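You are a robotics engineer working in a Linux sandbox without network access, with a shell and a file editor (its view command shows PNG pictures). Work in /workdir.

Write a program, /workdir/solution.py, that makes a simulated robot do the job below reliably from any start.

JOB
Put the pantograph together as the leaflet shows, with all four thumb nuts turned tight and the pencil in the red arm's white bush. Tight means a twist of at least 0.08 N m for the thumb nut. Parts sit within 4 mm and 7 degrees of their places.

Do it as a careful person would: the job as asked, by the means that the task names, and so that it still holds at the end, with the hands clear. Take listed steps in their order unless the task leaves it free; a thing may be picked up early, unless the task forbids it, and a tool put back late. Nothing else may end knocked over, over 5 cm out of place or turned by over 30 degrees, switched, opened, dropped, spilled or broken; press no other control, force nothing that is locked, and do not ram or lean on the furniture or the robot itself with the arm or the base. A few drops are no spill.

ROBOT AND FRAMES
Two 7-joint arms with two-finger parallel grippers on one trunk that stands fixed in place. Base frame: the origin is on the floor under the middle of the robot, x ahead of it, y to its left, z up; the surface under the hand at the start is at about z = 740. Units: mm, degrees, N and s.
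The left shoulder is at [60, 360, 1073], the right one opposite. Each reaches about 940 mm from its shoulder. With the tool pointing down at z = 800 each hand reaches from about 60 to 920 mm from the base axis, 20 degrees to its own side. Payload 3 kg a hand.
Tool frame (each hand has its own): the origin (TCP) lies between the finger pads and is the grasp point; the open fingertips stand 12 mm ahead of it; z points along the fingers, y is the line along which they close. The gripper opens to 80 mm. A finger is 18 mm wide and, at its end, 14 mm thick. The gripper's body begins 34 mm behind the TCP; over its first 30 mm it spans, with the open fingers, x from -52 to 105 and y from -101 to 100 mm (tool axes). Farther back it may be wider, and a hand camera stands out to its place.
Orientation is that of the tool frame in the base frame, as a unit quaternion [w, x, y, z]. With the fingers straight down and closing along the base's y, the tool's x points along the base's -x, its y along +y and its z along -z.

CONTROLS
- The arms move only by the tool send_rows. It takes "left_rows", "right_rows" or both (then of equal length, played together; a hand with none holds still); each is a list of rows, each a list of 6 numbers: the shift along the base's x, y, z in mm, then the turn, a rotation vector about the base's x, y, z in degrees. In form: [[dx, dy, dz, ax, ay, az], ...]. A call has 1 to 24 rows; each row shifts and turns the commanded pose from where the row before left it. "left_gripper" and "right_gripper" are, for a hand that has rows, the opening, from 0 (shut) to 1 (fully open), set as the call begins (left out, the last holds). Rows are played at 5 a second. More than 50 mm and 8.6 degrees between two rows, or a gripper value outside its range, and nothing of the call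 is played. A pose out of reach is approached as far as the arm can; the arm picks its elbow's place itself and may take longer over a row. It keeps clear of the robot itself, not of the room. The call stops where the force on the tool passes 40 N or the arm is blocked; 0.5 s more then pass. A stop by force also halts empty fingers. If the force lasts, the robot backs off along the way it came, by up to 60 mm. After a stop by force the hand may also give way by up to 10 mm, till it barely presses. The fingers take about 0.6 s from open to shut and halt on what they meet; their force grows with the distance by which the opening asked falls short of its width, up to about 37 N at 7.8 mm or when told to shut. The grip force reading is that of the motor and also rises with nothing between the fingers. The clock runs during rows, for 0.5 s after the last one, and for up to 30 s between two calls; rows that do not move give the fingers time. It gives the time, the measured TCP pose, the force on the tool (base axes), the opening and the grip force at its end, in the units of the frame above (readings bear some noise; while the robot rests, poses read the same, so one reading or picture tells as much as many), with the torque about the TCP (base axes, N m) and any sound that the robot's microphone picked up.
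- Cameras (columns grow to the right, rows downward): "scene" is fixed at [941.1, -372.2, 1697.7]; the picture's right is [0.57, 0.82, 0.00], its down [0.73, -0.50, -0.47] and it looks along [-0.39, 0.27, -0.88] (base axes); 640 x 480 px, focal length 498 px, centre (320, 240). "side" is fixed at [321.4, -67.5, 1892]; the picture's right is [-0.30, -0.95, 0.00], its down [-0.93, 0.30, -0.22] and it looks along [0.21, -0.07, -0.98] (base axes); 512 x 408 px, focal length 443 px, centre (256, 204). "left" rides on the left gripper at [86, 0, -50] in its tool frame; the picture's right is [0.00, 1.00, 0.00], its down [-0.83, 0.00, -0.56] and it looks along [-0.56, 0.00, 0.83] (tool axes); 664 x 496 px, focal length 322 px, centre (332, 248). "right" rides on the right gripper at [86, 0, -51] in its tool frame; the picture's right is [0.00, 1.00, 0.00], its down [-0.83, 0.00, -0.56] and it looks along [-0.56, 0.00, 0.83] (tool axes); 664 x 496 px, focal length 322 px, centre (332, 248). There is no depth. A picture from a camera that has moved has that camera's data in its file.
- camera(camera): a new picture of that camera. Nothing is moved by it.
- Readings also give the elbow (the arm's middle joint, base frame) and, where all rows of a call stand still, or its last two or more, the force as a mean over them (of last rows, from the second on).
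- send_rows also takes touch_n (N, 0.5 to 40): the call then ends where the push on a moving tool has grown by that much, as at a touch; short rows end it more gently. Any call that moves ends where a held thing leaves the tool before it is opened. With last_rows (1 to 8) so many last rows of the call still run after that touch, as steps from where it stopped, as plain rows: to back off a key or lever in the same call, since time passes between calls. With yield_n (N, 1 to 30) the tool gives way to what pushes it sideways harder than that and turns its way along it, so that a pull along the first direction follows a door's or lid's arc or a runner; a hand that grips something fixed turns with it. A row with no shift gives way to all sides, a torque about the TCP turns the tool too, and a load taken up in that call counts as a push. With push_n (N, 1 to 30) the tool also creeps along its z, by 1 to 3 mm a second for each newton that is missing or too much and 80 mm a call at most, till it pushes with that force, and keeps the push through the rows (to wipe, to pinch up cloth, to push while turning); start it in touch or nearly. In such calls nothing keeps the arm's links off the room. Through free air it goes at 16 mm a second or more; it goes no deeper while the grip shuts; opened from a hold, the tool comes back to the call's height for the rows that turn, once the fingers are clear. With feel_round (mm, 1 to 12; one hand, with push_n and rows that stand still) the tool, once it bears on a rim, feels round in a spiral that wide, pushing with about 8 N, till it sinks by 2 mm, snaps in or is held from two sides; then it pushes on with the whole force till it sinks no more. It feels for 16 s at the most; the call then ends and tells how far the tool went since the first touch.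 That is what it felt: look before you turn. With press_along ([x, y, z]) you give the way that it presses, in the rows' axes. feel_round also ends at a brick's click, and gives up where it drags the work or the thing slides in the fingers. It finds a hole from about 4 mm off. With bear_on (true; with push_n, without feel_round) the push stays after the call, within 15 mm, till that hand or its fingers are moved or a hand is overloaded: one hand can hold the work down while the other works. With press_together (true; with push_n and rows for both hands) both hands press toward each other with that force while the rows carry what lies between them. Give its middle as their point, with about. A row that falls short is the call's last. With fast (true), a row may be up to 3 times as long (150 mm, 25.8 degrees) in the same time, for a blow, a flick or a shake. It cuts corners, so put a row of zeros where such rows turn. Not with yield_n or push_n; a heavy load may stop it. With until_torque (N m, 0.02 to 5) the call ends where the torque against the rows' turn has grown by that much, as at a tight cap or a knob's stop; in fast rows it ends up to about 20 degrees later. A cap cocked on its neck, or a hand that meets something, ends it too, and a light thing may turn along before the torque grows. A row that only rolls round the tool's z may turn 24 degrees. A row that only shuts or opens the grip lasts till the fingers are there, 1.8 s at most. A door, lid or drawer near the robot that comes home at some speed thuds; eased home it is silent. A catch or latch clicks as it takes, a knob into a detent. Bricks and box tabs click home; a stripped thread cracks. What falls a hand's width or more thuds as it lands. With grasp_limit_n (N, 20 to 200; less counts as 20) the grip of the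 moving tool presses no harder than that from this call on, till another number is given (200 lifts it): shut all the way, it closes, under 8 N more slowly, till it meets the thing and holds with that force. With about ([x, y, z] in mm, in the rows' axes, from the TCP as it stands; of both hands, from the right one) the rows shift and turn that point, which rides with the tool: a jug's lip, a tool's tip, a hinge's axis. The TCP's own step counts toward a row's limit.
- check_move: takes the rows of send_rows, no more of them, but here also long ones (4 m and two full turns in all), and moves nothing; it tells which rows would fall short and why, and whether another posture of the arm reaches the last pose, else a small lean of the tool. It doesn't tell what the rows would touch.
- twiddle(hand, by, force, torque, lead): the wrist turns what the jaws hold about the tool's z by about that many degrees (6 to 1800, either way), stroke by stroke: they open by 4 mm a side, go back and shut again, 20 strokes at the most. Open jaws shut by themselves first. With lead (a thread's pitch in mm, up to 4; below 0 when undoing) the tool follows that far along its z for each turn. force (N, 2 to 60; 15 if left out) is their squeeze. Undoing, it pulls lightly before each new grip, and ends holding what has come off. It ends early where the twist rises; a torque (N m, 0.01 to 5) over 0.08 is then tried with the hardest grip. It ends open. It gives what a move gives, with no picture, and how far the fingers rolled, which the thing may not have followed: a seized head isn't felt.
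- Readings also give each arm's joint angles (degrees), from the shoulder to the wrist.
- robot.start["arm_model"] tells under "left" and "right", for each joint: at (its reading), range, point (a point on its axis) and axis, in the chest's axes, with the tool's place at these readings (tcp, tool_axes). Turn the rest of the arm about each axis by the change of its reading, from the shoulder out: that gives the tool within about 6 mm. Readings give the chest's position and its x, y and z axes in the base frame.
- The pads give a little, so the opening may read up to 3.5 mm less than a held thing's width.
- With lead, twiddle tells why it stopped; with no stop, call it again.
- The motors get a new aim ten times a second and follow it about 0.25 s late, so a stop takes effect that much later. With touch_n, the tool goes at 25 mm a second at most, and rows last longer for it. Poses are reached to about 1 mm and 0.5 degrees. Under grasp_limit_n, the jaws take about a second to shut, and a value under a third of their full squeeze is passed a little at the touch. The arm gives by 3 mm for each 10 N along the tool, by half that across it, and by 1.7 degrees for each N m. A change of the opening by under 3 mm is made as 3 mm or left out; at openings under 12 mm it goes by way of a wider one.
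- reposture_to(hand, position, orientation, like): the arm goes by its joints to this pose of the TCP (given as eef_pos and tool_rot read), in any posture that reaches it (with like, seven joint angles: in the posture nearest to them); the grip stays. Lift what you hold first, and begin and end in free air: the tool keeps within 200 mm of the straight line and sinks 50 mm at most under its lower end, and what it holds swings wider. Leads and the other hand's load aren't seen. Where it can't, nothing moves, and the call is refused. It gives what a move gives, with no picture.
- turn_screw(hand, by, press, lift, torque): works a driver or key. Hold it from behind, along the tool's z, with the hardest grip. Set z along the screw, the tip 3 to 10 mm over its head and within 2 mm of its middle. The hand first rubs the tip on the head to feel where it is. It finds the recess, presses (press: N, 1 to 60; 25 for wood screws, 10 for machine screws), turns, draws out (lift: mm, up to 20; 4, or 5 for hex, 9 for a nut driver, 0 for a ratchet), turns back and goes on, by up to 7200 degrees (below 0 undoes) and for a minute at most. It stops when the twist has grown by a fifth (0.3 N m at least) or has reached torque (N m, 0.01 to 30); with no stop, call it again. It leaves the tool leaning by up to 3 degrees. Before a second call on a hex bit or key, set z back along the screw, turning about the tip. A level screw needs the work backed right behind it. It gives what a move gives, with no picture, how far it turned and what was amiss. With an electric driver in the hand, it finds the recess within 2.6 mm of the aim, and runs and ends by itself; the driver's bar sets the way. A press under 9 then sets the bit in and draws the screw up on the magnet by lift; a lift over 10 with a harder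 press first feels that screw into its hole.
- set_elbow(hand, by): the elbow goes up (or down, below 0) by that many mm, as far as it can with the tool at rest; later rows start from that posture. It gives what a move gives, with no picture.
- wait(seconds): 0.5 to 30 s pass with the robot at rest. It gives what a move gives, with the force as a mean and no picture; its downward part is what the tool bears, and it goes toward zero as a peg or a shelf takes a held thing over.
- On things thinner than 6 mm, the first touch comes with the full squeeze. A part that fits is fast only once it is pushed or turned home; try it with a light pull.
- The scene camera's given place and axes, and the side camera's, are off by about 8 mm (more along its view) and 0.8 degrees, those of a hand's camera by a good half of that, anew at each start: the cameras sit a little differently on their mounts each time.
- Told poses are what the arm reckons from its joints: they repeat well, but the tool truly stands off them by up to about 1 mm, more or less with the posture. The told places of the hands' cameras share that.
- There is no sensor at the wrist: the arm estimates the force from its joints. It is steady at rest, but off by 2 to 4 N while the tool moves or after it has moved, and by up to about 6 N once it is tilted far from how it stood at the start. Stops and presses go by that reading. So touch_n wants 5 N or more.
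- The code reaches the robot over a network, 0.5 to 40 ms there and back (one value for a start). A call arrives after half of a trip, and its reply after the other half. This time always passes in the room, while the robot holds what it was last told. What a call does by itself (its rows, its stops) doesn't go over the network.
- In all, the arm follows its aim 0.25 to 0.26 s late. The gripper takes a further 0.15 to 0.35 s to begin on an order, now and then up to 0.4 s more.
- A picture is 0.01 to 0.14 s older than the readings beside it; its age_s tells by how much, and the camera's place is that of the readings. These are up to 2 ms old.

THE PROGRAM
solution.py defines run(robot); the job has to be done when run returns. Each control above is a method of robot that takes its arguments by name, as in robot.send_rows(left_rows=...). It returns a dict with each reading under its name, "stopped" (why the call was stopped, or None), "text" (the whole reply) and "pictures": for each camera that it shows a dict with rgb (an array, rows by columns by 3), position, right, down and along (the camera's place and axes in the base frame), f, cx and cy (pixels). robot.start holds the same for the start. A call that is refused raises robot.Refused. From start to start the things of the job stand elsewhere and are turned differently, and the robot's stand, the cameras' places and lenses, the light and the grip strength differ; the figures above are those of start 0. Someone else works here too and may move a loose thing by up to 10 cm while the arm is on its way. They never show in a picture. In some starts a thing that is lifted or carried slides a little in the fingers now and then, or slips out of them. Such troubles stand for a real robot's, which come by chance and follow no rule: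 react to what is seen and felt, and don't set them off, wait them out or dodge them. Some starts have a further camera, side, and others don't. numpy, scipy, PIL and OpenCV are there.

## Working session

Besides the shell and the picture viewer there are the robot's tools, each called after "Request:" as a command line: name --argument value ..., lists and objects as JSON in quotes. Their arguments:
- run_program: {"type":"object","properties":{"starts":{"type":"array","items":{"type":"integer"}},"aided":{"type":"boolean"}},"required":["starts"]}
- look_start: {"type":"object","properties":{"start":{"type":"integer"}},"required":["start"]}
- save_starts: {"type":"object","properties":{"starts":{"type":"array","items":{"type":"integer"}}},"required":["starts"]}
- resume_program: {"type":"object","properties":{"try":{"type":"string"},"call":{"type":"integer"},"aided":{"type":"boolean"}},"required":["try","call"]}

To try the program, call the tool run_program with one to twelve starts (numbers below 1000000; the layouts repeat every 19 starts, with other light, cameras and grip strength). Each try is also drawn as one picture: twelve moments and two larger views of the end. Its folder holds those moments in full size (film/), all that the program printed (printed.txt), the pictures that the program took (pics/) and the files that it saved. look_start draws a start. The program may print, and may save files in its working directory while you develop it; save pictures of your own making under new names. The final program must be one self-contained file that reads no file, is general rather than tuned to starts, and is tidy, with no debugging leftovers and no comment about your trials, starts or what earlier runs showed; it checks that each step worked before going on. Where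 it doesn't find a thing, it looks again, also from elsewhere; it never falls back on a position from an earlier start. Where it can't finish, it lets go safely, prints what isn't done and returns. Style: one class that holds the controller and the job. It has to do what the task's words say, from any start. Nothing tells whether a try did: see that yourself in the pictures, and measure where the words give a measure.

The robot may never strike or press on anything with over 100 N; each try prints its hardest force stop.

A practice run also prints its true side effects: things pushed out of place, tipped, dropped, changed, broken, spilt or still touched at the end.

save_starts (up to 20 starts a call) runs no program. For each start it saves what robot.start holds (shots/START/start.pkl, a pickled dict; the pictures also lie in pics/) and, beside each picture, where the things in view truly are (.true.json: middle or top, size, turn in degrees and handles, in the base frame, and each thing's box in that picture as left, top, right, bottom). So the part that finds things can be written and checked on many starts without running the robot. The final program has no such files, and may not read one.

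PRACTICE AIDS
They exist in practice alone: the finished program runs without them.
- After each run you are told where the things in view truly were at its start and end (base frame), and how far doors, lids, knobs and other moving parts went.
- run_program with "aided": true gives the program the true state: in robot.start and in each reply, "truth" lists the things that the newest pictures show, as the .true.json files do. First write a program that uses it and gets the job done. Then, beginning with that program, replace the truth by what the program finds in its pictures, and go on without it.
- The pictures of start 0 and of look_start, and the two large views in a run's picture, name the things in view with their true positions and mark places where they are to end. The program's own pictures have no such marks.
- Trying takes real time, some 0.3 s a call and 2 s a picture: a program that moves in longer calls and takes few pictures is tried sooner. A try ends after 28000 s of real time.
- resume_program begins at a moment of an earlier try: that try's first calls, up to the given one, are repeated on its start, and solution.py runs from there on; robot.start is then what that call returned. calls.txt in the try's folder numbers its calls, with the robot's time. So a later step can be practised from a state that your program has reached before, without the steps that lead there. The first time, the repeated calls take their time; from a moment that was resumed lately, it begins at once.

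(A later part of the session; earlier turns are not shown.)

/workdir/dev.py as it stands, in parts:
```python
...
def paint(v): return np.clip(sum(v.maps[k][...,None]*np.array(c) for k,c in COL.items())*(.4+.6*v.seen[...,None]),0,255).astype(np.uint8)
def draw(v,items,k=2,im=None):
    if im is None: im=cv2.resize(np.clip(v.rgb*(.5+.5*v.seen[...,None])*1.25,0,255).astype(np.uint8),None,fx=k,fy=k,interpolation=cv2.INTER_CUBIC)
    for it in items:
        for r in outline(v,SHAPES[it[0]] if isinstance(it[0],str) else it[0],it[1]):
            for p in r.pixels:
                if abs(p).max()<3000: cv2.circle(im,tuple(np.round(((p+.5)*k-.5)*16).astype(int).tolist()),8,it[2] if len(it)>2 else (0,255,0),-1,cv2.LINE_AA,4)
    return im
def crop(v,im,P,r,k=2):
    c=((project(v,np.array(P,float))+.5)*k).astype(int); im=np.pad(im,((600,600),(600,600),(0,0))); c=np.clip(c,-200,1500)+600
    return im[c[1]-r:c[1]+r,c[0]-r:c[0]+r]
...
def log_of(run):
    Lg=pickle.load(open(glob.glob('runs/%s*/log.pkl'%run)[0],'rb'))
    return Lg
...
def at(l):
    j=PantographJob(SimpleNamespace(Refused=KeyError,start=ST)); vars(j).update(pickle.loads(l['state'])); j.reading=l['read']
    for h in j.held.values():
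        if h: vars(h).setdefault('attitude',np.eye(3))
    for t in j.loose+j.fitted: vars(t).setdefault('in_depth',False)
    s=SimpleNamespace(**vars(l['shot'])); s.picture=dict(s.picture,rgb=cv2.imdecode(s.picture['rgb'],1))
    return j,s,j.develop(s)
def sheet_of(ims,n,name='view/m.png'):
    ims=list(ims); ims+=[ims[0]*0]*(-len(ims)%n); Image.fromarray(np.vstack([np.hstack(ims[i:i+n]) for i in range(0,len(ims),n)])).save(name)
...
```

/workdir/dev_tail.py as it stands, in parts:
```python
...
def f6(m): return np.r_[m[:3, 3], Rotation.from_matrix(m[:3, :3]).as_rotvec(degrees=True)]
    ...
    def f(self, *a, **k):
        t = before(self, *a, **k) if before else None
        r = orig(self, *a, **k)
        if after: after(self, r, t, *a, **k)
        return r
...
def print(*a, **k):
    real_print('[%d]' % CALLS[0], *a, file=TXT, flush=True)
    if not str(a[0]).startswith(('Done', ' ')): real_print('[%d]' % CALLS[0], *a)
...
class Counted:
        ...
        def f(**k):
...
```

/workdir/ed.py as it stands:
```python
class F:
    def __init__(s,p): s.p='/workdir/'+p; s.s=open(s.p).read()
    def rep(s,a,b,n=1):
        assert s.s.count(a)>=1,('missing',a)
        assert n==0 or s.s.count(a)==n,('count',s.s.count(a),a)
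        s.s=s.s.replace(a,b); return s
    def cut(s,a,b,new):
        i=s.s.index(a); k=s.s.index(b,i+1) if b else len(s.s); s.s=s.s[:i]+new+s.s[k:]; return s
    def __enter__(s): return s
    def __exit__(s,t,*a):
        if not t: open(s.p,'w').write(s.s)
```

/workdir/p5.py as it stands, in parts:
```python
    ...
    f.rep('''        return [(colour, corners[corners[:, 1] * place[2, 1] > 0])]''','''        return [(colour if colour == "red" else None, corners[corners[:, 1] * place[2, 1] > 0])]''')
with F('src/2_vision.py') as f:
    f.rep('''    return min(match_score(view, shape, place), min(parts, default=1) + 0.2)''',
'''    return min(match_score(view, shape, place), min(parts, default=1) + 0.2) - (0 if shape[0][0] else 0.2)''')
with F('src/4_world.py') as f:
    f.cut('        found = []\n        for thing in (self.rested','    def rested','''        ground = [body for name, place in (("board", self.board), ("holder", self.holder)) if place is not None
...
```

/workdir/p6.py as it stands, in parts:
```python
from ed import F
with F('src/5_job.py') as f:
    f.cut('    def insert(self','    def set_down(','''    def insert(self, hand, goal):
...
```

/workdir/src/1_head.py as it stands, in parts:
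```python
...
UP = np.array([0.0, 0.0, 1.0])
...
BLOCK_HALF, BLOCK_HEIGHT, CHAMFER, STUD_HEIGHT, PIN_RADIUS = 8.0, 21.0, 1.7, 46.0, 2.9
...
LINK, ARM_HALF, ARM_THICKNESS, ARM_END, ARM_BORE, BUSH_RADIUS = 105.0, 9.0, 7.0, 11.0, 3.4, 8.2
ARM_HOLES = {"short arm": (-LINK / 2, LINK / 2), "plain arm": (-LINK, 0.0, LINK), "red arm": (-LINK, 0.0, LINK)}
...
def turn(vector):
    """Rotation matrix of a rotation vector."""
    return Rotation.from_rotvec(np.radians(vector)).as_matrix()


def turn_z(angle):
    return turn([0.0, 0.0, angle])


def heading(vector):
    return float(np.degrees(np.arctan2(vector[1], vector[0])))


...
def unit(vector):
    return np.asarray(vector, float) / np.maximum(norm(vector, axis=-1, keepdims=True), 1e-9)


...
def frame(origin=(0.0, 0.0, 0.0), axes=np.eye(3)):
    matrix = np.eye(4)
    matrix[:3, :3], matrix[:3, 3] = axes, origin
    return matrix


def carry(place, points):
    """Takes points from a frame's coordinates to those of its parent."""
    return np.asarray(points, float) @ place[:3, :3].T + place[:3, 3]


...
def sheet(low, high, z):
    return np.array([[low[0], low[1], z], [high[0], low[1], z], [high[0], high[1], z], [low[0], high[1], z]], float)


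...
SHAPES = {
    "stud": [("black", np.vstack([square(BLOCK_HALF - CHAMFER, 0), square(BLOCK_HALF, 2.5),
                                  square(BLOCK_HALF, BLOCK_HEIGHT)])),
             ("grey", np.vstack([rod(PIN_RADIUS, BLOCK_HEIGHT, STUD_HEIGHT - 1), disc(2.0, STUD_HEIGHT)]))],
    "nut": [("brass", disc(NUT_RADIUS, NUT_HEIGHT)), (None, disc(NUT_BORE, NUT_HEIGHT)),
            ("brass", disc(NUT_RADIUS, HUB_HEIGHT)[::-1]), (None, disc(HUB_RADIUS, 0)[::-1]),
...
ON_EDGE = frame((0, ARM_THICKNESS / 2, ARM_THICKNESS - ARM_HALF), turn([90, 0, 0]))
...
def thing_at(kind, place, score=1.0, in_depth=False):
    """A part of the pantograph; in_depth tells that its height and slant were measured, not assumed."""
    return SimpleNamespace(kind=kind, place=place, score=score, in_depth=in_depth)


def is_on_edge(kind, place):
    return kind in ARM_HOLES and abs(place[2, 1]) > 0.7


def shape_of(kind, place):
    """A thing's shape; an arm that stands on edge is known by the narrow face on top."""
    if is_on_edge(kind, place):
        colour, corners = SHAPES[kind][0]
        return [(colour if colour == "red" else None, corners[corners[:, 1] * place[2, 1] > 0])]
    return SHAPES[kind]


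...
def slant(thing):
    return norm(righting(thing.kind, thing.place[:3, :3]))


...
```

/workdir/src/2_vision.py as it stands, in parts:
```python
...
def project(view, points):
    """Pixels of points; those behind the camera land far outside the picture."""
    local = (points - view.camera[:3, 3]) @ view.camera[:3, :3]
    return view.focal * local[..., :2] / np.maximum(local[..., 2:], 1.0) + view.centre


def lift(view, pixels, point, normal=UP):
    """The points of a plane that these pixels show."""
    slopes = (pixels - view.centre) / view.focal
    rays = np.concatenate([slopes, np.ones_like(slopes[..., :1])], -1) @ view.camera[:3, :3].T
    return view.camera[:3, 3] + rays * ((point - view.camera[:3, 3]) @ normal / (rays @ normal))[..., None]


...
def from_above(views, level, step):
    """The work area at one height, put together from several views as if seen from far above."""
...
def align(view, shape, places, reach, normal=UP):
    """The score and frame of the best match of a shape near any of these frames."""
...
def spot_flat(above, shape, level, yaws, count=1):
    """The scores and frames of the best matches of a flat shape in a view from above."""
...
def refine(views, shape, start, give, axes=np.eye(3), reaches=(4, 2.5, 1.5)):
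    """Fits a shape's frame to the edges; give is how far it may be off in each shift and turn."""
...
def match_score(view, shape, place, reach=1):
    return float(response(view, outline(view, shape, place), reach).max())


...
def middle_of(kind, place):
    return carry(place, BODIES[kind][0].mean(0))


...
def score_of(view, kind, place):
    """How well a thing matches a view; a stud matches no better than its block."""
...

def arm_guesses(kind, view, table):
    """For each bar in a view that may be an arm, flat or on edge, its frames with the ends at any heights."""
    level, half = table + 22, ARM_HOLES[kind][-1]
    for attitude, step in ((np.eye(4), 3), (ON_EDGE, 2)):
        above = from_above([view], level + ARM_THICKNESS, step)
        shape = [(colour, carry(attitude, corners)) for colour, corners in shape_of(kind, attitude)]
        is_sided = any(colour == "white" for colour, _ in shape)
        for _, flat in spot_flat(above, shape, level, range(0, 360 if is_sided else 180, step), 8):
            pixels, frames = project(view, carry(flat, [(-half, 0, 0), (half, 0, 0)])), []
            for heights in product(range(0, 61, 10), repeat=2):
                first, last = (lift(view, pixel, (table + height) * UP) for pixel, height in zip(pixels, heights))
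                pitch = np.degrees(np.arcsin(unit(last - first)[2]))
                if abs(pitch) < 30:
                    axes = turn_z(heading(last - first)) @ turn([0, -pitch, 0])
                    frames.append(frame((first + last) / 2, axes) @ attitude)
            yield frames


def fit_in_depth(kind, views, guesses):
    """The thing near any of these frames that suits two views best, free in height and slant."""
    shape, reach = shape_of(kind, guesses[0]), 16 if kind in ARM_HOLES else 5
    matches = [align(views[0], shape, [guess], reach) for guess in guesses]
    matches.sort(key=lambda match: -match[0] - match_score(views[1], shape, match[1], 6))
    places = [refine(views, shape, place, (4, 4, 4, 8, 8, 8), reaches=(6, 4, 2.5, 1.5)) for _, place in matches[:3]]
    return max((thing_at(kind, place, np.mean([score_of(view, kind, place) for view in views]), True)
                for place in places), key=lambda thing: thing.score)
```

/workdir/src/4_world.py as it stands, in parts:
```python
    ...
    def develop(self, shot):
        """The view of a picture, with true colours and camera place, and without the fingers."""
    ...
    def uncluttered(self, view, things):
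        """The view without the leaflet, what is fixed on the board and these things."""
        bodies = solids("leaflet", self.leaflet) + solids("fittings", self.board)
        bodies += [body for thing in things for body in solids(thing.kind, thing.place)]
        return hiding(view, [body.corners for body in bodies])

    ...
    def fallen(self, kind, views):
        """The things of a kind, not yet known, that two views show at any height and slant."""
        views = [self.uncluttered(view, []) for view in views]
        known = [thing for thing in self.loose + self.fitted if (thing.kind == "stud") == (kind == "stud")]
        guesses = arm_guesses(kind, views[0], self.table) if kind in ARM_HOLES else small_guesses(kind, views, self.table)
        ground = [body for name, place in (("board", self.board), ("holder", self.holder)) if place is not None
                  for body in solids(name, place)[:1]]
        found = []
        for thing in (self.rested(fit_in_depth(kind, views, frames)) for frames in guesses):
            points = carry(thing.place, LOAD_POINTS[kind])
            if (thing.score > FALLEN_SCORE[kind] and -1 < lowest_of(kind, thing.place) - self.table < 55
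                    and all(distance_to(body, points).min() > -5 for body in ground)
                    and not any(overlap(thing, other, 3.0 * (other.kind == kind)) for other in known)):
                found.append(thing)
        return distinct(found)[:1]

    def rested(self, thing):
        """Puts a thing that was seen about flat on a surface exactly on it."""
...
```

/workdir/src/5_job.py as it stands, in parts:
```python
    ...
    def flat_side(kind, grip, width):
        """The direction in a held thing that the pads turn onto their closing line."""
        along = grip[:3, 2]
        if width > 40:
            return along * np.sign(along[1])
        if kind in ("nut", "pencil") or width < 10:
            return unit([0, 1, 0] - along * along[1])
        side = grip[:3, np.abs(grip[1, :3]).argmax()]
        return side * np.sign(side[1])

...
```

```bash
cd /workdir && cat > p7.py <<'E'
from ed import F
with F('src/5_job.py') as f:
    f.rep('if kind in ("nut", "pencil") or width < 10:','if kind in ("nut", "pencil") or width == 2 * PIN_RADIUS:')
E
python p7.py; cat > t37.py <<'E'
from dev import *
def pairs(run):
    Lg=[l for l in log_of(run) if 'look_for' in l['why']]
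    return list(zip(Lg[::2],Lg[1::2]))
if __name__=='__main__':
  ims=[]
  for run,calls,P in (('019_start129',(169,173,178),(533,24,757)),('019_start131',(242,269,283,337),(481,386,752))):
    for a,b in pairs(run):
        if b['call'] in calls:
            for l in (a,b):
                j,s,v=at(l); ims.append(crop(v,draw(j.uncluttered(v,[]),[]),P,190))
  sheet_of(ims,4)
E
python t37.py
```

```text
(no output)
```

View /workdir/view/m.png

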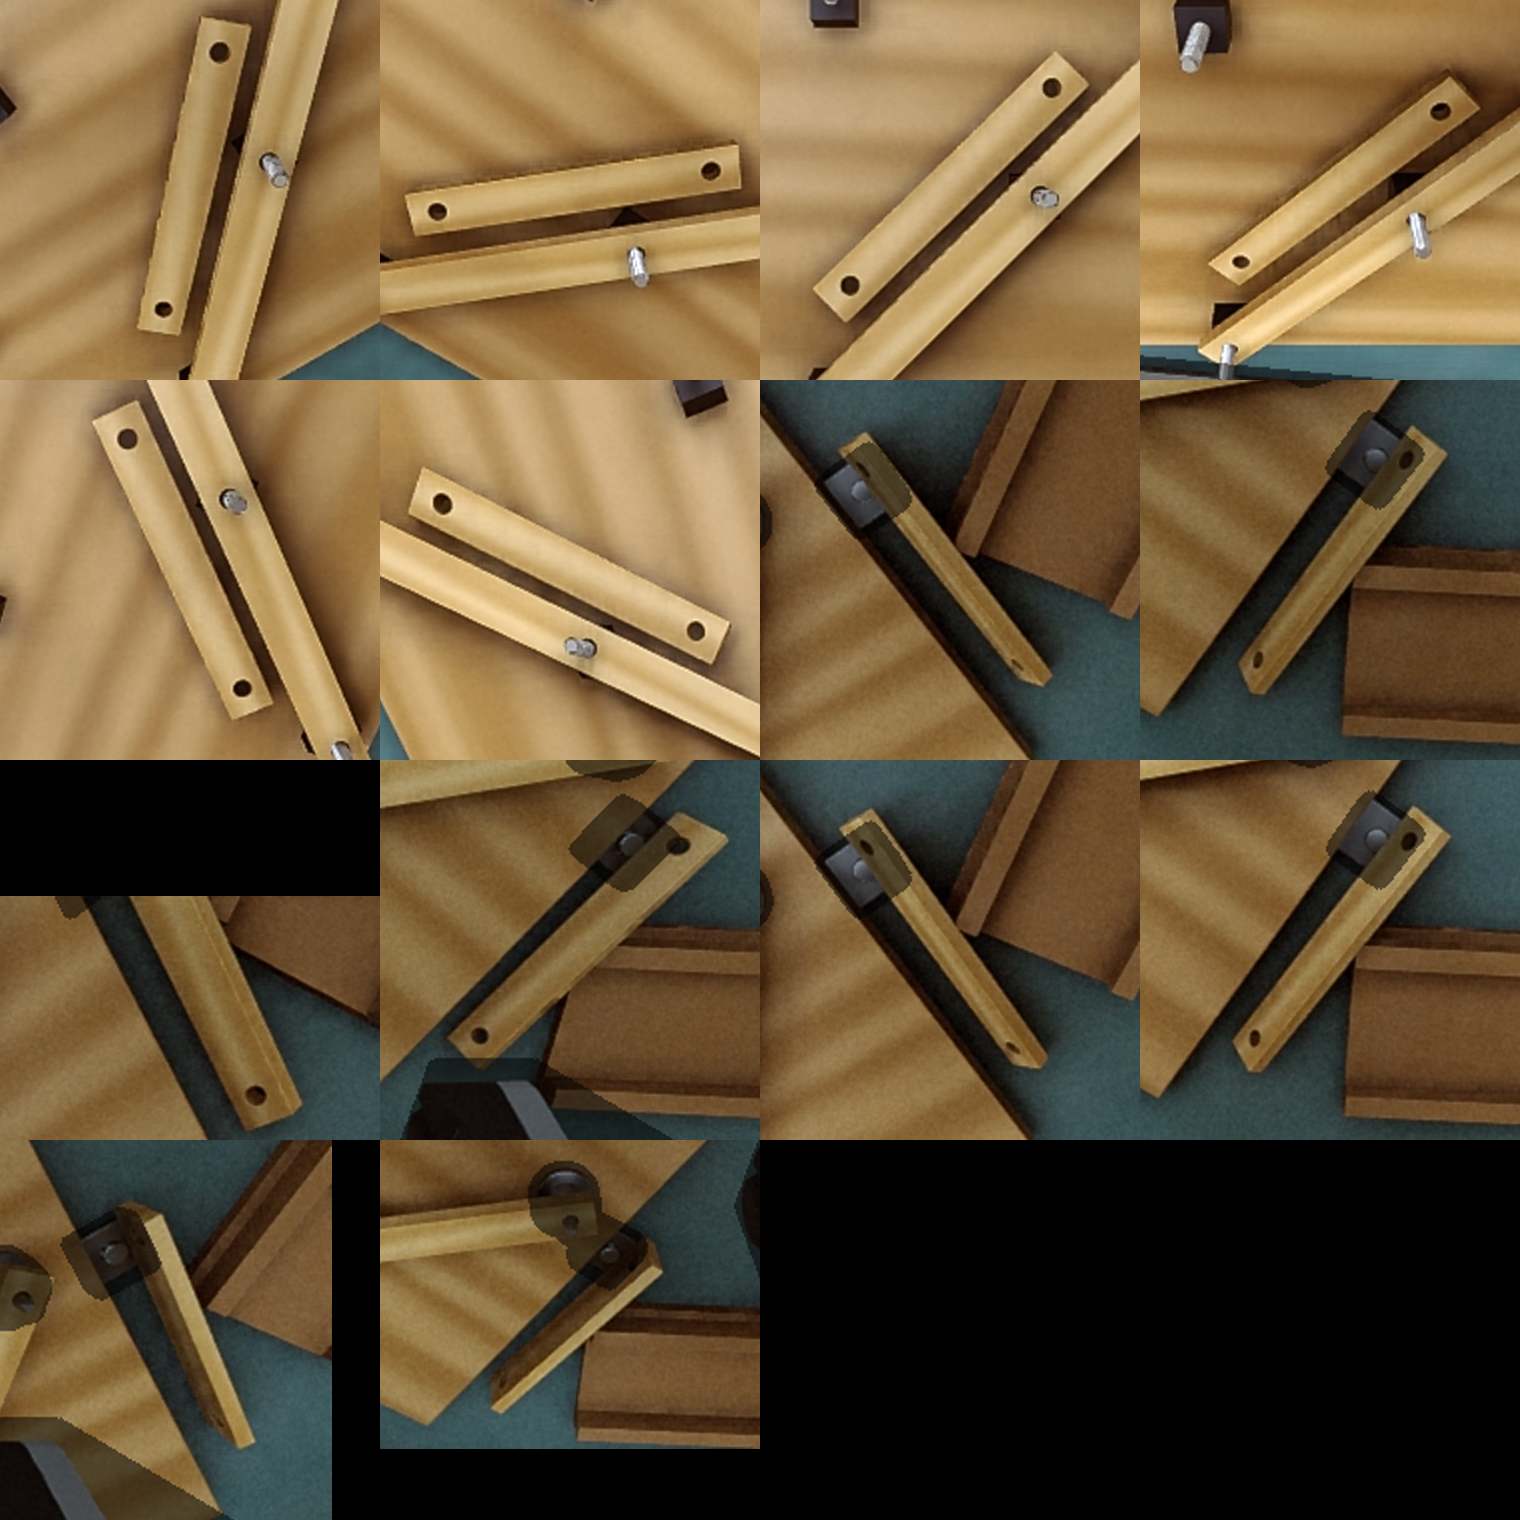

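```bash
cd /workdir && cat > t38.py <<'E'
from t37 import *
np.set_printoptions(precision=1,suppress=True,linewidth=200)
for a,b in pairs(sys.argv[1]):
    if b['call'] in map(int,sys.argv[2:]):
        j,s,v0=at(a); v1=j.develop(at(b)[1]); kind=j.goals[0].kind; views=[j.uncluttered(v,[]) for v in (v0,v1)]
        F=j.fallen(kind,[v0,v1]); print(b['call'],kind,[(f6(t.place),round(t.score,2)) for t in F],flush=True)
        if not F:
          for g in arm_guesses(kind,views[0],j.table):
            t=j.rested(fit_in_depth(kind,views,g)); print('   ',g[0][:3,3],f6(t.place),round(t.score,2))
E
python t38.py 019_start129 169
```

```text
169 short arm []
    [584.7 217.6 738.7] [576.  208.5 755.2   2.4   5.3 157.1] 0.58
    [413.4 115.5 738.7] [421.3 110.9 776.9  -9.5  15.3  57.6] 0.12
    [620.9  99.1 738.7] [613.2 100.  754.9  -9.6   0.5  85.6] 0.08
    [541.9  23.3 738.7] [536.2  29.1 753.3  -2.5  -8.2 140.4] 0.29
    [459.5 -75.5 738.7] [456.6 -41.3 775.6  17.2 -22.5  86.7] 0.15
    [459.5 -98.5 738.7] [456.4 -74.5 777.6  12.4 -15.3  88.5] 0.17
    [620.9  56.3 738.7] [606.4  55.3 764.   -5.1   3.3  85.9] 0.08
    [492.5 201.1 738.7] [486.3 174.5 782.9  -5.    6.6  48.5] -0.23
    [541.5  30.8 736.7] [545.3  29.4 730.6  41.   97.8 101.8] -0.21
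    [561.4  10.9 736.7] [548.8  23.  754.2  33.2  80.8 112.8] -0.18
    [336.4 -72.1 736.7] [350.9 -47.1 765.8  75.4  44.   78.4] -0.19
    [336.4 -61.1 736.7] [355.  -29.4 771.3  69.2  47.3  78. ] -0.05
    [563.5  48.3 736.7] [548.1  43.2 768.2  63.1 151.   41. ] -0.03
    [630.8 227.4 736.7] [ 617.1  207.8  762.2  -21.1 -128.2 -121.3] -0.3
    [626.2  90.4 736.7] [608.1  87.5 765.6  68.7  69.8  25.6] -0.07
    [537.1  74.7 736.7] [532.8  58.8 768.3  63.1 151.1  40.9] -0.01
```

```bash
cd /workdir && cat > p8.py <<'E'
from ed import F
with F('src/2_vision.py') as f:
    f.rep('''    for attitude, step in ((np.eye(4), 3), (ON_EDGE, 2)):
        above = from_above([view], level + ARM_THICKNESS, step)
        shape = [(colour, carry(attitude, corners)) for colour, corners in shape_of(kind, attitude)]
        is_sided = any(colour == "white" for colour, _ in shape)
        for _, flat in spot_flat(above, shape, level, range(0, 360 if is_sided else 180, step), 8):
''','''    above = from_above([view], level + ARM_THICKNESS, 2.0)
    for attitude in (np.eye(4), ON_EDGE):
        shape = [(None if colour == "pale" else colour, carry(attitude, corners))
                 for colour, corners in shape_of(kind, attitude)]
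        is_sided = any(colour == "white" for colour, _ in shape)
        for _, flat in spot_flat(above, shape, level, range(0, 360 if is_sided else 180, 2), 8):
''')
with F('src/4_world.py') as f:
    f.rep('''        views = [self.uncluttered(view, []) for view in views]
''','''        fixed = self.fitted if kind in ARM_HOLES else []
        first, views = self.uncluttered(views[0], fixed), [self.uncluttered(view, []) for view in views]
''')
    f.rep('arm_guesses(kind, views[0], self.table)','arm_guesses(kind, first, self.table)')
E
python p8.py; cat > t39.py <<'E'
from t37 import *
np.set_printoptions(precision=0,suppress=True,linewidth=200)
J=[]
for d in sorted(glob.glob('runs/019*')):
    n=0
    for a,b in pairs(d[5:]):
        k=pickle.loads(a['state'])['goals'][0].kind
        if k in ARM_HOLES: J.append((d[9:],a,b,None))
S=pickle.load(open('set_pairs.pkl','rb'))
for i in (3,8,9,15,28,29,30,31,56,57,62,63,83,84,85,87,88,97,114,115,123): J.append(('p%d'%i,S[i][1],S[i][2],[x['centre'] for x in S[i][3]]))
for name,a,b,T in J[int(sys.argv[1])::2]:
    j,s,v0=at(a); v1=j.develop(at(b)[1]); kind=j.goals[0].kind
    F=j.fallen(kind,[v0,v1]); print(name,b['call'],kind,T or '',[(middle_of(kind,t.place),'edge'*int(is_on_edge(kind,t.place)),round(slant(t)),round(float(t.score),2)) for t in F],flush=True)
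E
(python t39.py 0 > a.out & python t39.py 1 > b.out; wait); sort a.out b.out | sed 's/array//g' | cut -c1-140; grep -h "FALLEN.*arm" runs/019*/log.txt | wc -l
```

```text
p114 119 plain arm [[585.0, 300.0, 762.0]] [(([586., 300., 764.]), '', 5, 0.67)]
p115 154 short arm [[527.0, 218.0, 757.0]] [(([528., 218., 759.]), '', 0, 0.63)]
p123 164 short arm [[497.0, 204.0, 757.0]] [(([496., 205., 758.]), '', 0, 0.61)]
p15 354 short arm  []
p28 119 plain arm [[521.0, 296.0, 758.0]] [(([521., 297., 759.]), 'edge', 5, 0.64)]
p29 138 plain arm  []
p3 250 short arm [[687.0, 352.0, 749.0]] [(([687., 351., 750.]), 'edge', 0, 0.7)]
p30 172 short arm [[457.0, 73.0, 763.0]] [(([457.,  73., 764.]), 'edge', 0, 0.53)]
p31 176 short arm [[457.0, 73.0, 763.0]] [(([457.,  73., 764.]), 'edge', 0, 0.55)]
p56 123 plain arm [[599.0, 226.0, 757.0]] [(([599., 226., 758.]), '', 3, 0.58)]
p57 134 plain arm [[596.0, 232.0, 757.0]] [(([597., 232., 758.]), '', 0, 0.53)]
p62 242 red arm [[575.0, 177.0, 778.0]] [(([576., 179., 778.]), 'edge', 14, 0.67)]
p63 246 red arm [[575.0, 177.0, 778.0]] [(([576., 177., 778.]), 'edge', 12, 0.57)]
p8 325 short arm [[687.0, 352.0, 749.0]] [(([689., 351., 753.]), 'edge', 6, 0.65)]
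p83 123 plain arm [[634.0, 172.0, 757.0]] [(([634., 172., 759.]), '', 3, 0.6)]
p84 164 short arm [[599.0, -7.0, 783.0]] []
p85 187 short arm [[497.0, -61.0, 757.0]] [(([496., -61., 757.]), '', 8, 0.69)]
p87 242 red arm [[611.0, 51.0, 777.0]] []
p88 277 short arm [[575.0, 101.0, 769.0]] [(([575., 101., 770.]), '', 17, 0.55)]
p9 329 short arm [[687.0, 352.0, 749.0]] []
p97 198 red arm [[599.0, 112.0, 777.0]] []
start116 164 plain arm  [(([706., 384., 766.]), '', 4, 0.69)]
start116 196 short arm  [(([668., 351., 748.]), '', 4, 0.7)]
start116 229 red arm  [(([701., 101., 782.]), 'edge', 1, 0.7)]
start117 125 plain arm  [(([496., 200., 757.]), '', 3, 0.58)]
start118 119 plain arm  [(([545., 144., 760.]), '', 24, 0.67)]
start118 203 short arm  [(([544., 239., 760.]), '', 4, 0.7)]
start122 181 short arm  [(([618., 136., 758.]), '', 0, 0.67)]
start122 216 red arm  [(([568., 309., 766.]), '', 1, 0.7)]
start126 140 plain arm  [(([618., 344., 756.]), '', 19, 0.62)]
start126 186 short arm  [(([582., 288., 758.]), '', 0, 0.42)]
start126 190 short arm  [(([582., 288., 762.]), '', 3, 0.41)]
start126 224 red arm  [(([587.,  57., 776.]), '', 0, 0.69)]
start126 247 short arm  [(([658., 400., 758.]), '', 13, 0.7)]
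start126 261 short arm  [(([663., 397., 757.]), '', 12, 0.7)]
start127 182 plain arm  [(([581.,  97., 764.]), 'edge', 4, 0.7)]
start128 137 plain arm  [(([586., 288., 763.]), 'edge', 5, 0.67)]
start129 116 plain arm  []
start129 120 plain arm  [(([584., 102., 757.]), '', 0, 0.58)]
start129 169 short arm  []
start129 173 short arm  [(([535.,  28., 752.]), 'edge', 4, 0.49)]
start129 178 short arm  []
start129 226 short arm  []
start129 230 short arm  []
start129 236 short arm  []
start129 241 short arm  []
start129 247 short arm  [(([532.,  25., 756.]), '', 3, 0.69)]
start129 252 short arm  []
start129 256 short arm  []
start129 260 short arm  []
start129 264 short arm  []
start129 268 short arm  []
start129 272 short arm  []
start129 276 short arm  []
start130 141 plain arm  [(([613., 236., 756.]), '', 7, 0.56)]
start130 193 red arm  [(([572.,  69., 776.]), '', 4, 0.68)]
start130 232 short arm  []
start130 237 short arm  [(([542., 208., 772.]), '', 14, 0.6)]
start130 241 short arm  [(([543., 208., 770.]), '', 14, 0.6)]
start130 245 short arm  [(([543., 208., 772.]), '', 13, 0.63)]
start131 154 plain arm  [(([479., 370., 761.]), '', 6, 0.7)]
start131 184 short arm  [(([481., 389., 750.]), '', 28, 0.43)]
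start131 188 short arm  [(([479., 386., 754.]), '', 6, 0.5)]
start131 242 short arm  []
start131 249 short arm  []
start131 253 short arm  [(([479., 387., 750.]), '', 15, 0.4)]
start131 257 short arm  []
start131 261 short arm  []
start131 265 short arm  []
start131 269 short arm  [(([479., 387., 752.]), '', 19, 0.67)]
start131 283 short arm  [(([480., 385., 756.]), '', 5, 0.4)]
start131 297 short arm  [(([480., 386., 756.]), '', 5, 0.4)]
start131 312 short arm  []
start131 317 short arm  []
start131 321 short arm  []
start131 325 short arm  []
start131 329 short arm  []
start131 333 short arm  []
start131 337 short arm  [(([481., 386., 751.]), 'edge', 3, 0.7)]
start132 120 plain arm  [(([504., 289., 757.]), '', 0, 0.67)]
start132 155 short arm  [(([504., 129., 757.]), '', 13, 0.62)]
start132 200 red arm  [(([536.,  54., 777.]), '', 0, 0.61)]
start133 128 plain arm  [(([541., 303., 762.]), '', 4, 0.7)]
start133 163 short arm  [(([557., 150., 758.]), '', 0, 0.65)]
39
```

```bash
cd /workdir && cat > t40.py <<'E'
from t37 import *
np.set_printoptions(precision=1,suppress=True,linewidth=200)
ims=[]
for a,b in pairs('019_start129'):
    if b['call'] in (169,178):
        j,s,v0=at(a); v1=j.develop(at(b)[1]); kind='short arm'; views=[j.uncluttered(v,[]) for v in (v0,v1)]
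        T=frame((533,24,754),turn_z(-46)); t=fit_in_depth(kind,views,[T]); print(f6(t.place),t.score,[match_score(v,SHAPES[kind],t.place) for v in views])
        first=j.uncluttered(v0,j.fitted); above=from_above([first],j.table+29,2.)
        shape=[(None,c) for _,c in SHAPES[kind]]
        C=spot_flat(above,shape,j.table+22,range(0,180,2),8); print([(round(float(s),2),f6(p)[[0,1,5]].round().tolist()) for s,p in C])
        for g in list(arm_guesses(kind,first,j.table))[:3]:
            M=[align(views[0],SHAPES[kind],[x],16) for x in g]; M.sort(key=lambda m:-m[0]-match_score(views[1],SHAPES[kind],m[1],6))
            print([(round(m[0],2),round(match_score(views[1],SHAPES[kind],m[1],6),2),f6(m[1]).round().tolist()) for m in M[:3]])
        ims+=[crop(v0,draw(first,[(shape,p) for s,p in C[:3]]),(533,24,757),250),crop(v0,cv2.resize(paint(first),None,fx=2,fy=2),(533,24,757),250)]
sheet_of(ims,4)
E
python t40.py
```

```text
[533.3  25.4 752.   14.6  -6.1 -45.6] 0.6931103229522705 [0.7628378868103027, 0.686220645904541]
[(0.71, [572.0, 206.0, 156.0]), (0.47, [524.0, 22.0, 140.0]), (0.41, [596.0, 214.0, 158.0]), (0.41, [580.0, 178.0, 156.0]), (0.41, [610.0, 208.0, 158.0]), (0.4, [584.0, 190.0, 170.0]), (0.39, [544.0, 192.0, 158.0]), (0.38, [610.0, 132.0, 80.0])]
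[(0.73, 0.48, [580.0, 213.0, 749.0, 0.0, 0.0, 156.0]), (0.69, 0.44, [576.0, 210.0, 754.0, -7.0, 2.0, 152.0]), (0.66, 0.46, [578.0, 209.0, 754.0, 7.0, -1.0, 160.0])]
[(0.22, 0.57, [528.0, 20.0, 764.0, 18.0, -6.0, 140.0]), (0.32, 0.34, [537.0, 28.0, 754.0, -7.0, 2.0, 140.0]), (0.25, 0.39, [529.0, 19.0, 759.0, 12.0, -4.0, 140.0])]
[(0.12, 0.34, [593.0, 221.0, 749.0, 14.0, -2.0, 166.0]), (0.15, 0.24, [578.0, 207.0, 764.0, -8.0, 2.0, 153.0]), (0.13, 0.25, [611.0, 219.0, 744.0, -7.0, 2.0, 153.0])]
[532.1  24.3 751.5   1.9  -1.1 -45.8] 0.5966987133026123 [0.7871283292770386, 0.7460010051727295]
[(0.43, [524.0, 18.0, 122.0]), (0.42, [570.0, 200.0, 164.0]), (0.41, [356.0, 58.0, 90.0]), (0.41, [356.0, 48.0, 90.0]), (0.37, [358.0, 28.0, 92.0]), (0.36, [614.0, 132.0, 82.0]), (0.35, [546.0, 190.0, 162.0]), (0.33, [552.0, 40.0, 106.0])]
[(0.26, 0.27, [523.0, 17.0, 754.0, -6.0, 3.0, 122.0]), (0.26, 0.27, [523.0, 18.0, 759.0, 0.0, 0.0, 122.0]), (0.25, 0.27, [523.0, 18.0, 749.0, 0.0, 0.0, 122.0])]
[(0.46, 0.37, [575.0, 203.0, 754.0, 8.0, -1.0, 167.0]), (0.48, 0.35, [577.0, 206.0, 749.0, 0.0, 0.0, 164.0]), (0.48, 0.35, [575.0, 206.0, 749.0, -14.0, 3.0, 157.0])]
[(0.28, 0.3, [364.0, 49.0, 769.0, 0.0, 0.0, 90.0]), (0.25, 0.32, [361.0, 63.0, 764.0, 4.0, -4.0, 86.0]), (0.26, 0.31, [361.0, 66.0, 764.0, -5.0, 4.0, 93.0])]
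```

View /workdir/view/m.png

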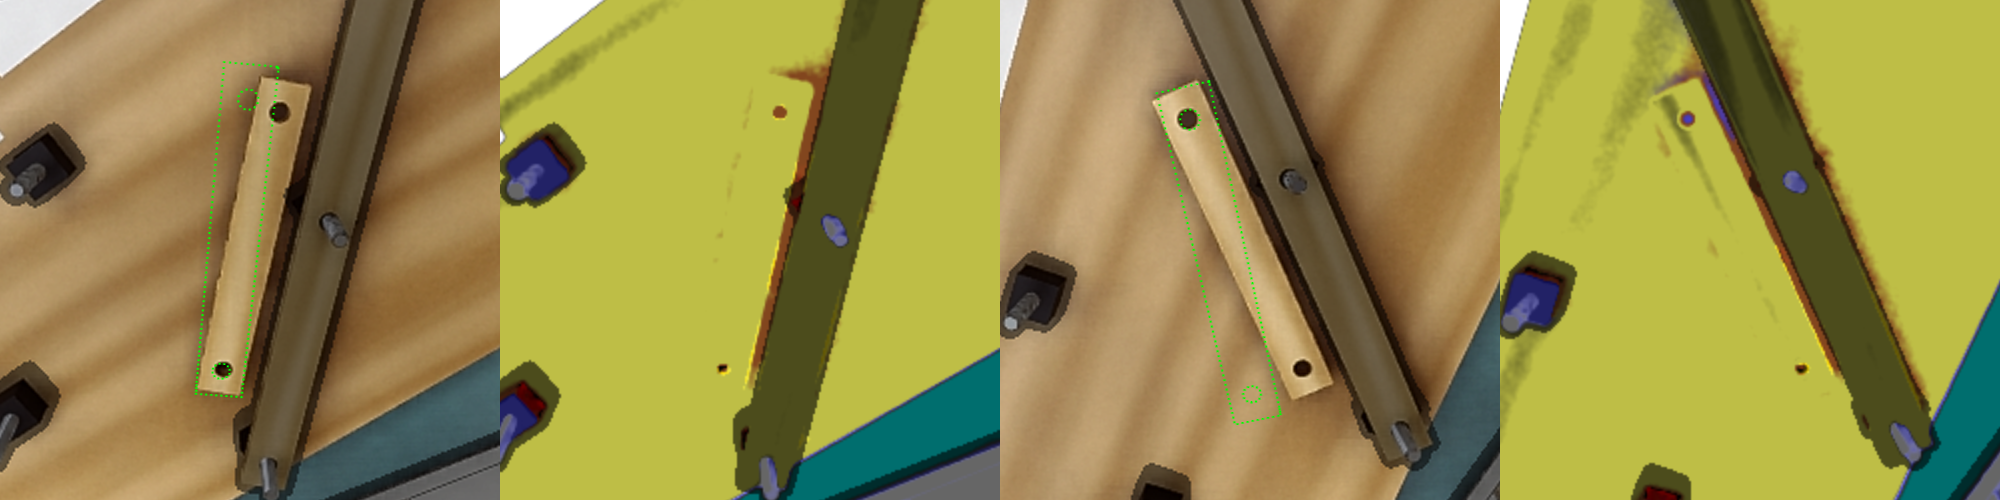

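```bash
cd /workdir && cat > p9.py <<'E'
from ed import F
with F('src/2_vision.py') as f:
    f.cut('def arm_guesses(','def fit_in_depth(','''def bars(kind, view, table, attitude):
    """The level frames of the bars in a view that look most like an arm in some attitude."""
    shape = [(None if colour == "pale" else colour, carry(attitude, corners))
             for colour, corners in shape_of(kind, attitude)]
    yaws = range(0, 360 if any(colour == "white" for colour, _ in shape) else 180, 2)
    found = [match for level in table + np.array([4, 16, 30])
             for match in spot_flat(from_above([view], level + ARM_THICKNESS, 2.5), shape, level, yaws, 8)]
    kept = []
    for _, place in sorted(found, key=lambda match: -match[0]):
        if all(norm(project(view, place[:3, 3]) - project(view, other[:3, 3])) > 10 for other in kept):
            kept.append(place)
    return kept[:8]


def arm_guesses(kind, view, table):
    """For each bar in a view that may be an arm, flat or on edge, its frames with the ends at any heights."""
    half = ARM_HOLES[kind][-1]
    for attitude in (np.eye(4), ON_EDGE):
        for bar in bars(kind, view, table, attitude):
            pixels, frames = project(view, carry(bar, [(-half, 0, 0), (half, 0, 0)])), []
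            for heights in product(range(0, 61, 10), repeat=2):
                first, last = (lift(view, pixel, (table + height) * UP) for pixel, height in zip(pixels, heights))
                pitch = np.degrees(np.arcsin(unit(last - first)[2]))
                if abs(pitch) < 30:
                    axes = turn_z(heading(last - first)) @ turn([0, -pitch, 0])
                    frames.append(frame((first + last) / 2, axes) @ attitude)
            yield frames


''')
with F('src/4_world.py') as f:
    f.rep('''        fixed = self.fitted if kind in ARM_HOLES else []
        first, views = self.uncluttered(views[0], fixed), [self.uncluttered(view, []) for view in views]
''','''        views = [self.uncluttered(view, []) for view in views]
''')
    f.rep('arm_guesses(kind, first, self.table)','arm_guesses(kind, views[0], self.table)')
E
python p9.py; cat > t41.py <<'E'
from t37 import *
import dev
np.set_printoptions(precision=0,suppress=True,linewidth=200)
J=[]
S=pickle.load(open('set_pairs.pkl','rb'))
for i in (3,9,15,28,30,56,57,62,83,84,85,87,88,97,114,115,123): J.append(('p%d'%i,S[i][1],S[i][2],[x['centre'] for x in S[i][3]]))
for run,calls in (('116',(164,196)),('117',(125,)),('118',(119,203)),('122',(181,)),('126',(140,186,247)),('129',(116,169,173,178,226,230,252)),('130',(141,193,232)),('132',(120,155)),('133',(163,))):
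    J+=[(run,a,b,None) for a,b in pairs('019_start'+run) if b['call'] in calls]
orig=fit_in_depth
def top_fit(kind,views,guesses):
    shape, reach = shape_of(kind, guesses[0]), 16
    if not is_on_edge(kind,guesses[0]) and kind!='red arm':
        c=shape[0][1]; shape=[('pale',sheet(c[0],c[-1],7))]+shape[1:]
    matches = [align(views[0], shape, [guess], reach) for guess in guesses]
    matches.sort(key=lambda match: -match[0] - match_score(views[1], shape, match[1], 6))
    places = [refine(views, shape, place, (4, 4, 4, 8, 8, 8), reaches=(6, 4, 2.5, 1.5)) for _, place in matches[:3]]
    return max((thing_at(kind, place, np.mean([score_of(view, kind, place) for view in views]), True) for place in places), key=lambda thing: thing.score)
for name,a,b,T in J[int(sys.argv[1])::2]:
    j,s,v0=at(a); v1=j.develop(at(b)[1]); kind=j.goals[0].kind; out=[]; t0=time.time()
    for fn in (orig,top_fit):
        dev.fit_in_depth=fn; F=j.fallen(kind,[v0,v1]); out.append(' '.join('%s%s sl%d %.2f'%(middle_of(kind,t.place),' E'*int(is_on_edge(kind,t.place)),slant(t),t.score) for t in F))
    print(name,b['call'],kind[:5],T or '',' | '.join(out),'%ds'%((time.time()-t0)/2),flush=True)
E
(python t41.py 0 > a.out & python t41.py 1 > b.out; wait); sort a.out b.out | cut -c1-140
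```

```text
116 164 plain  [706. 384. 766.] sl3 0.69 | [706. 384. 766.] sl3 0.69 15s
116 196 short  [668. 351. 748.] sl4 0.70 | [668. 352. 746.] sl16 0.70 10s
117 125 plain  [496. 200. 757.] sl3 0.58 | [496. 200. 757.] sl3 0.59 14s
118 119 plain  [544. 143. 758.] sl0 0.69 | [544. 143. 758.] sl0 0.69 16s
118 203 short  [544. 239. 759.] sl10 0.70 | [543. 239. 761.] sl0 0.70 10s
122 181 short  [618. 136. 758.] sl0 0.66 | [618. 135. 758.] sl0 0.66 9s
126 140 plain  [618. 344. 755.] sl14 0.62 | [618. 344. 757.] sl27 0.63 15s
126 186 short  [582. 288. 758.] sl0 0.42 | [582. 288. 758.] sl0 0.41 9s
126 247 short  [658. 400. 758.] sl13 0.70 | [658. 400. 758.] sl13 0.70 10s
129 116 plain  [584. 102. 757.] sl0 0.55 | [584. 102. 757.] sl0 0.55 14s
129 169 short  [532.  24. 756.] sl7 0.67 | [532.  24. 757.] sl0 0.67 9s
129 173 short  [532.  24. 757.] sl0 0.63 | [531.  24. 757.] sl0 0.63 9s
129 178 short   |  10s
129 226 short   |  10s
129 230 short   |  6s
129 252 short  [533.  25. 757.] sl23 0.70 | [532.  24. 757.] sl0 0.67 10s
130 141 plain  [613. 236. 756.] sl7 0.56 | [612. 236. 758.] sl0 0.55 11s
130 193 red a  [572.  69. 776.] sl3 0.68 | [572.  69. 776.] sl3 0.68 23s
130 232 short   | [543. 208. 771.] sl13 0.63 9s
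132 120 plain  [504. 289. 757.] sl0 0.67 | [504. 289. 757.] sl0 0.67 10s
132 155 short  [504. 129. 757.] sl12 0.62 | [503. 129. 757.] sl0 0.57 10s
133 163 short  [557. 150. 758.] sl0 0.65 | [557. 150. 758.] sl0 0.65 8s
p114 119 plain [[585.0, 300.0, 762.0]] [585. 300. 765.] sl3 0.68 | [586. 300. 763.] sl9 0.67 18s
p115 154 short [[527.0, 218.0, 757.0]] [528. 218. 758.] sl5 0.63 | [528. 218. 759.] sl0 0.64 10s
p123 164 short [[497.0, 204.0, 757.0]] [496. 205. 758.] sl0 0.61 | [496. 205. 758.] sl0 0.61 11s
p15 354 short  [687. 169. 794.] sl9 0.41 |  11s
p28 119 plain [[521.0, 296.0, 758.0]] [521. 297. 759.] E sl5 0.64 | [521. 297. 759.] E sl5 0.64 16s
p3 250 short [[687.0, 352.0, 749.0]] [687. 351. 750.] E sl0 0.70 | [687. 351. 750.] E sl0 0.70 11s
p30 172 short [[457.0, 73.0, 763.0]] [457.  73. 764.] E sl0 0.53 | [457.  73. 764.] E sl0 0.53 10s
p56 123 plain [[599.0, 226.0, 757.0]] [599. 226. 758.] sl3 0.58 | [599. 226. 758.] sl3 0.58 16s
p57 134 plain [[596.0, 232.0, 757.0]] [597. 232. 758.] sl0 0.53 | [597. 232. 756.] sl4 0.53 16s
p62 242 red a [[575.0, 177.0, 778.0]] [572. 198. 779.] E sl16 0.40 | [572. 198. 779.] E sl16 0.40 26s
p83 123 plain [[634.0, 172.0, 757.0]] [634. 172. 759.] sl6 0.61 | [634. 172. 757.] sl0 0.61 16s
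p84 164 short [[599.0, -7.0, 783.0]] [598.  -7. 781.] sl11 0.52 | [598.  -7. 781.] sl11 0.53 11s
p85 187 short [[497.0, -61.0, 757.0]] [496. -61. 757.] sl8 0.69 | [495. -61. 757.] sl0 0.70 12s
p87 242 red a [[611.0, 51.0, 777.0]] [611.  51. 777.] sl1 0.68 | [611.  51. 777.] sl1 0.68 28s
p88 277 short [[575.0, 101.0, 769.0]] [575. 101. 770.] sl16 0.55 | [575. 101. 769.] sl10 0.54 11s
p9 329 short [[687.0, 352.0, 749.0]]  |  12s
p97 198 red a [[599.0, 112.0, 777.0]] [601. 111. 776.] sl24 0.66 | [601. 111. 776.] sl24 0.66 26s
```

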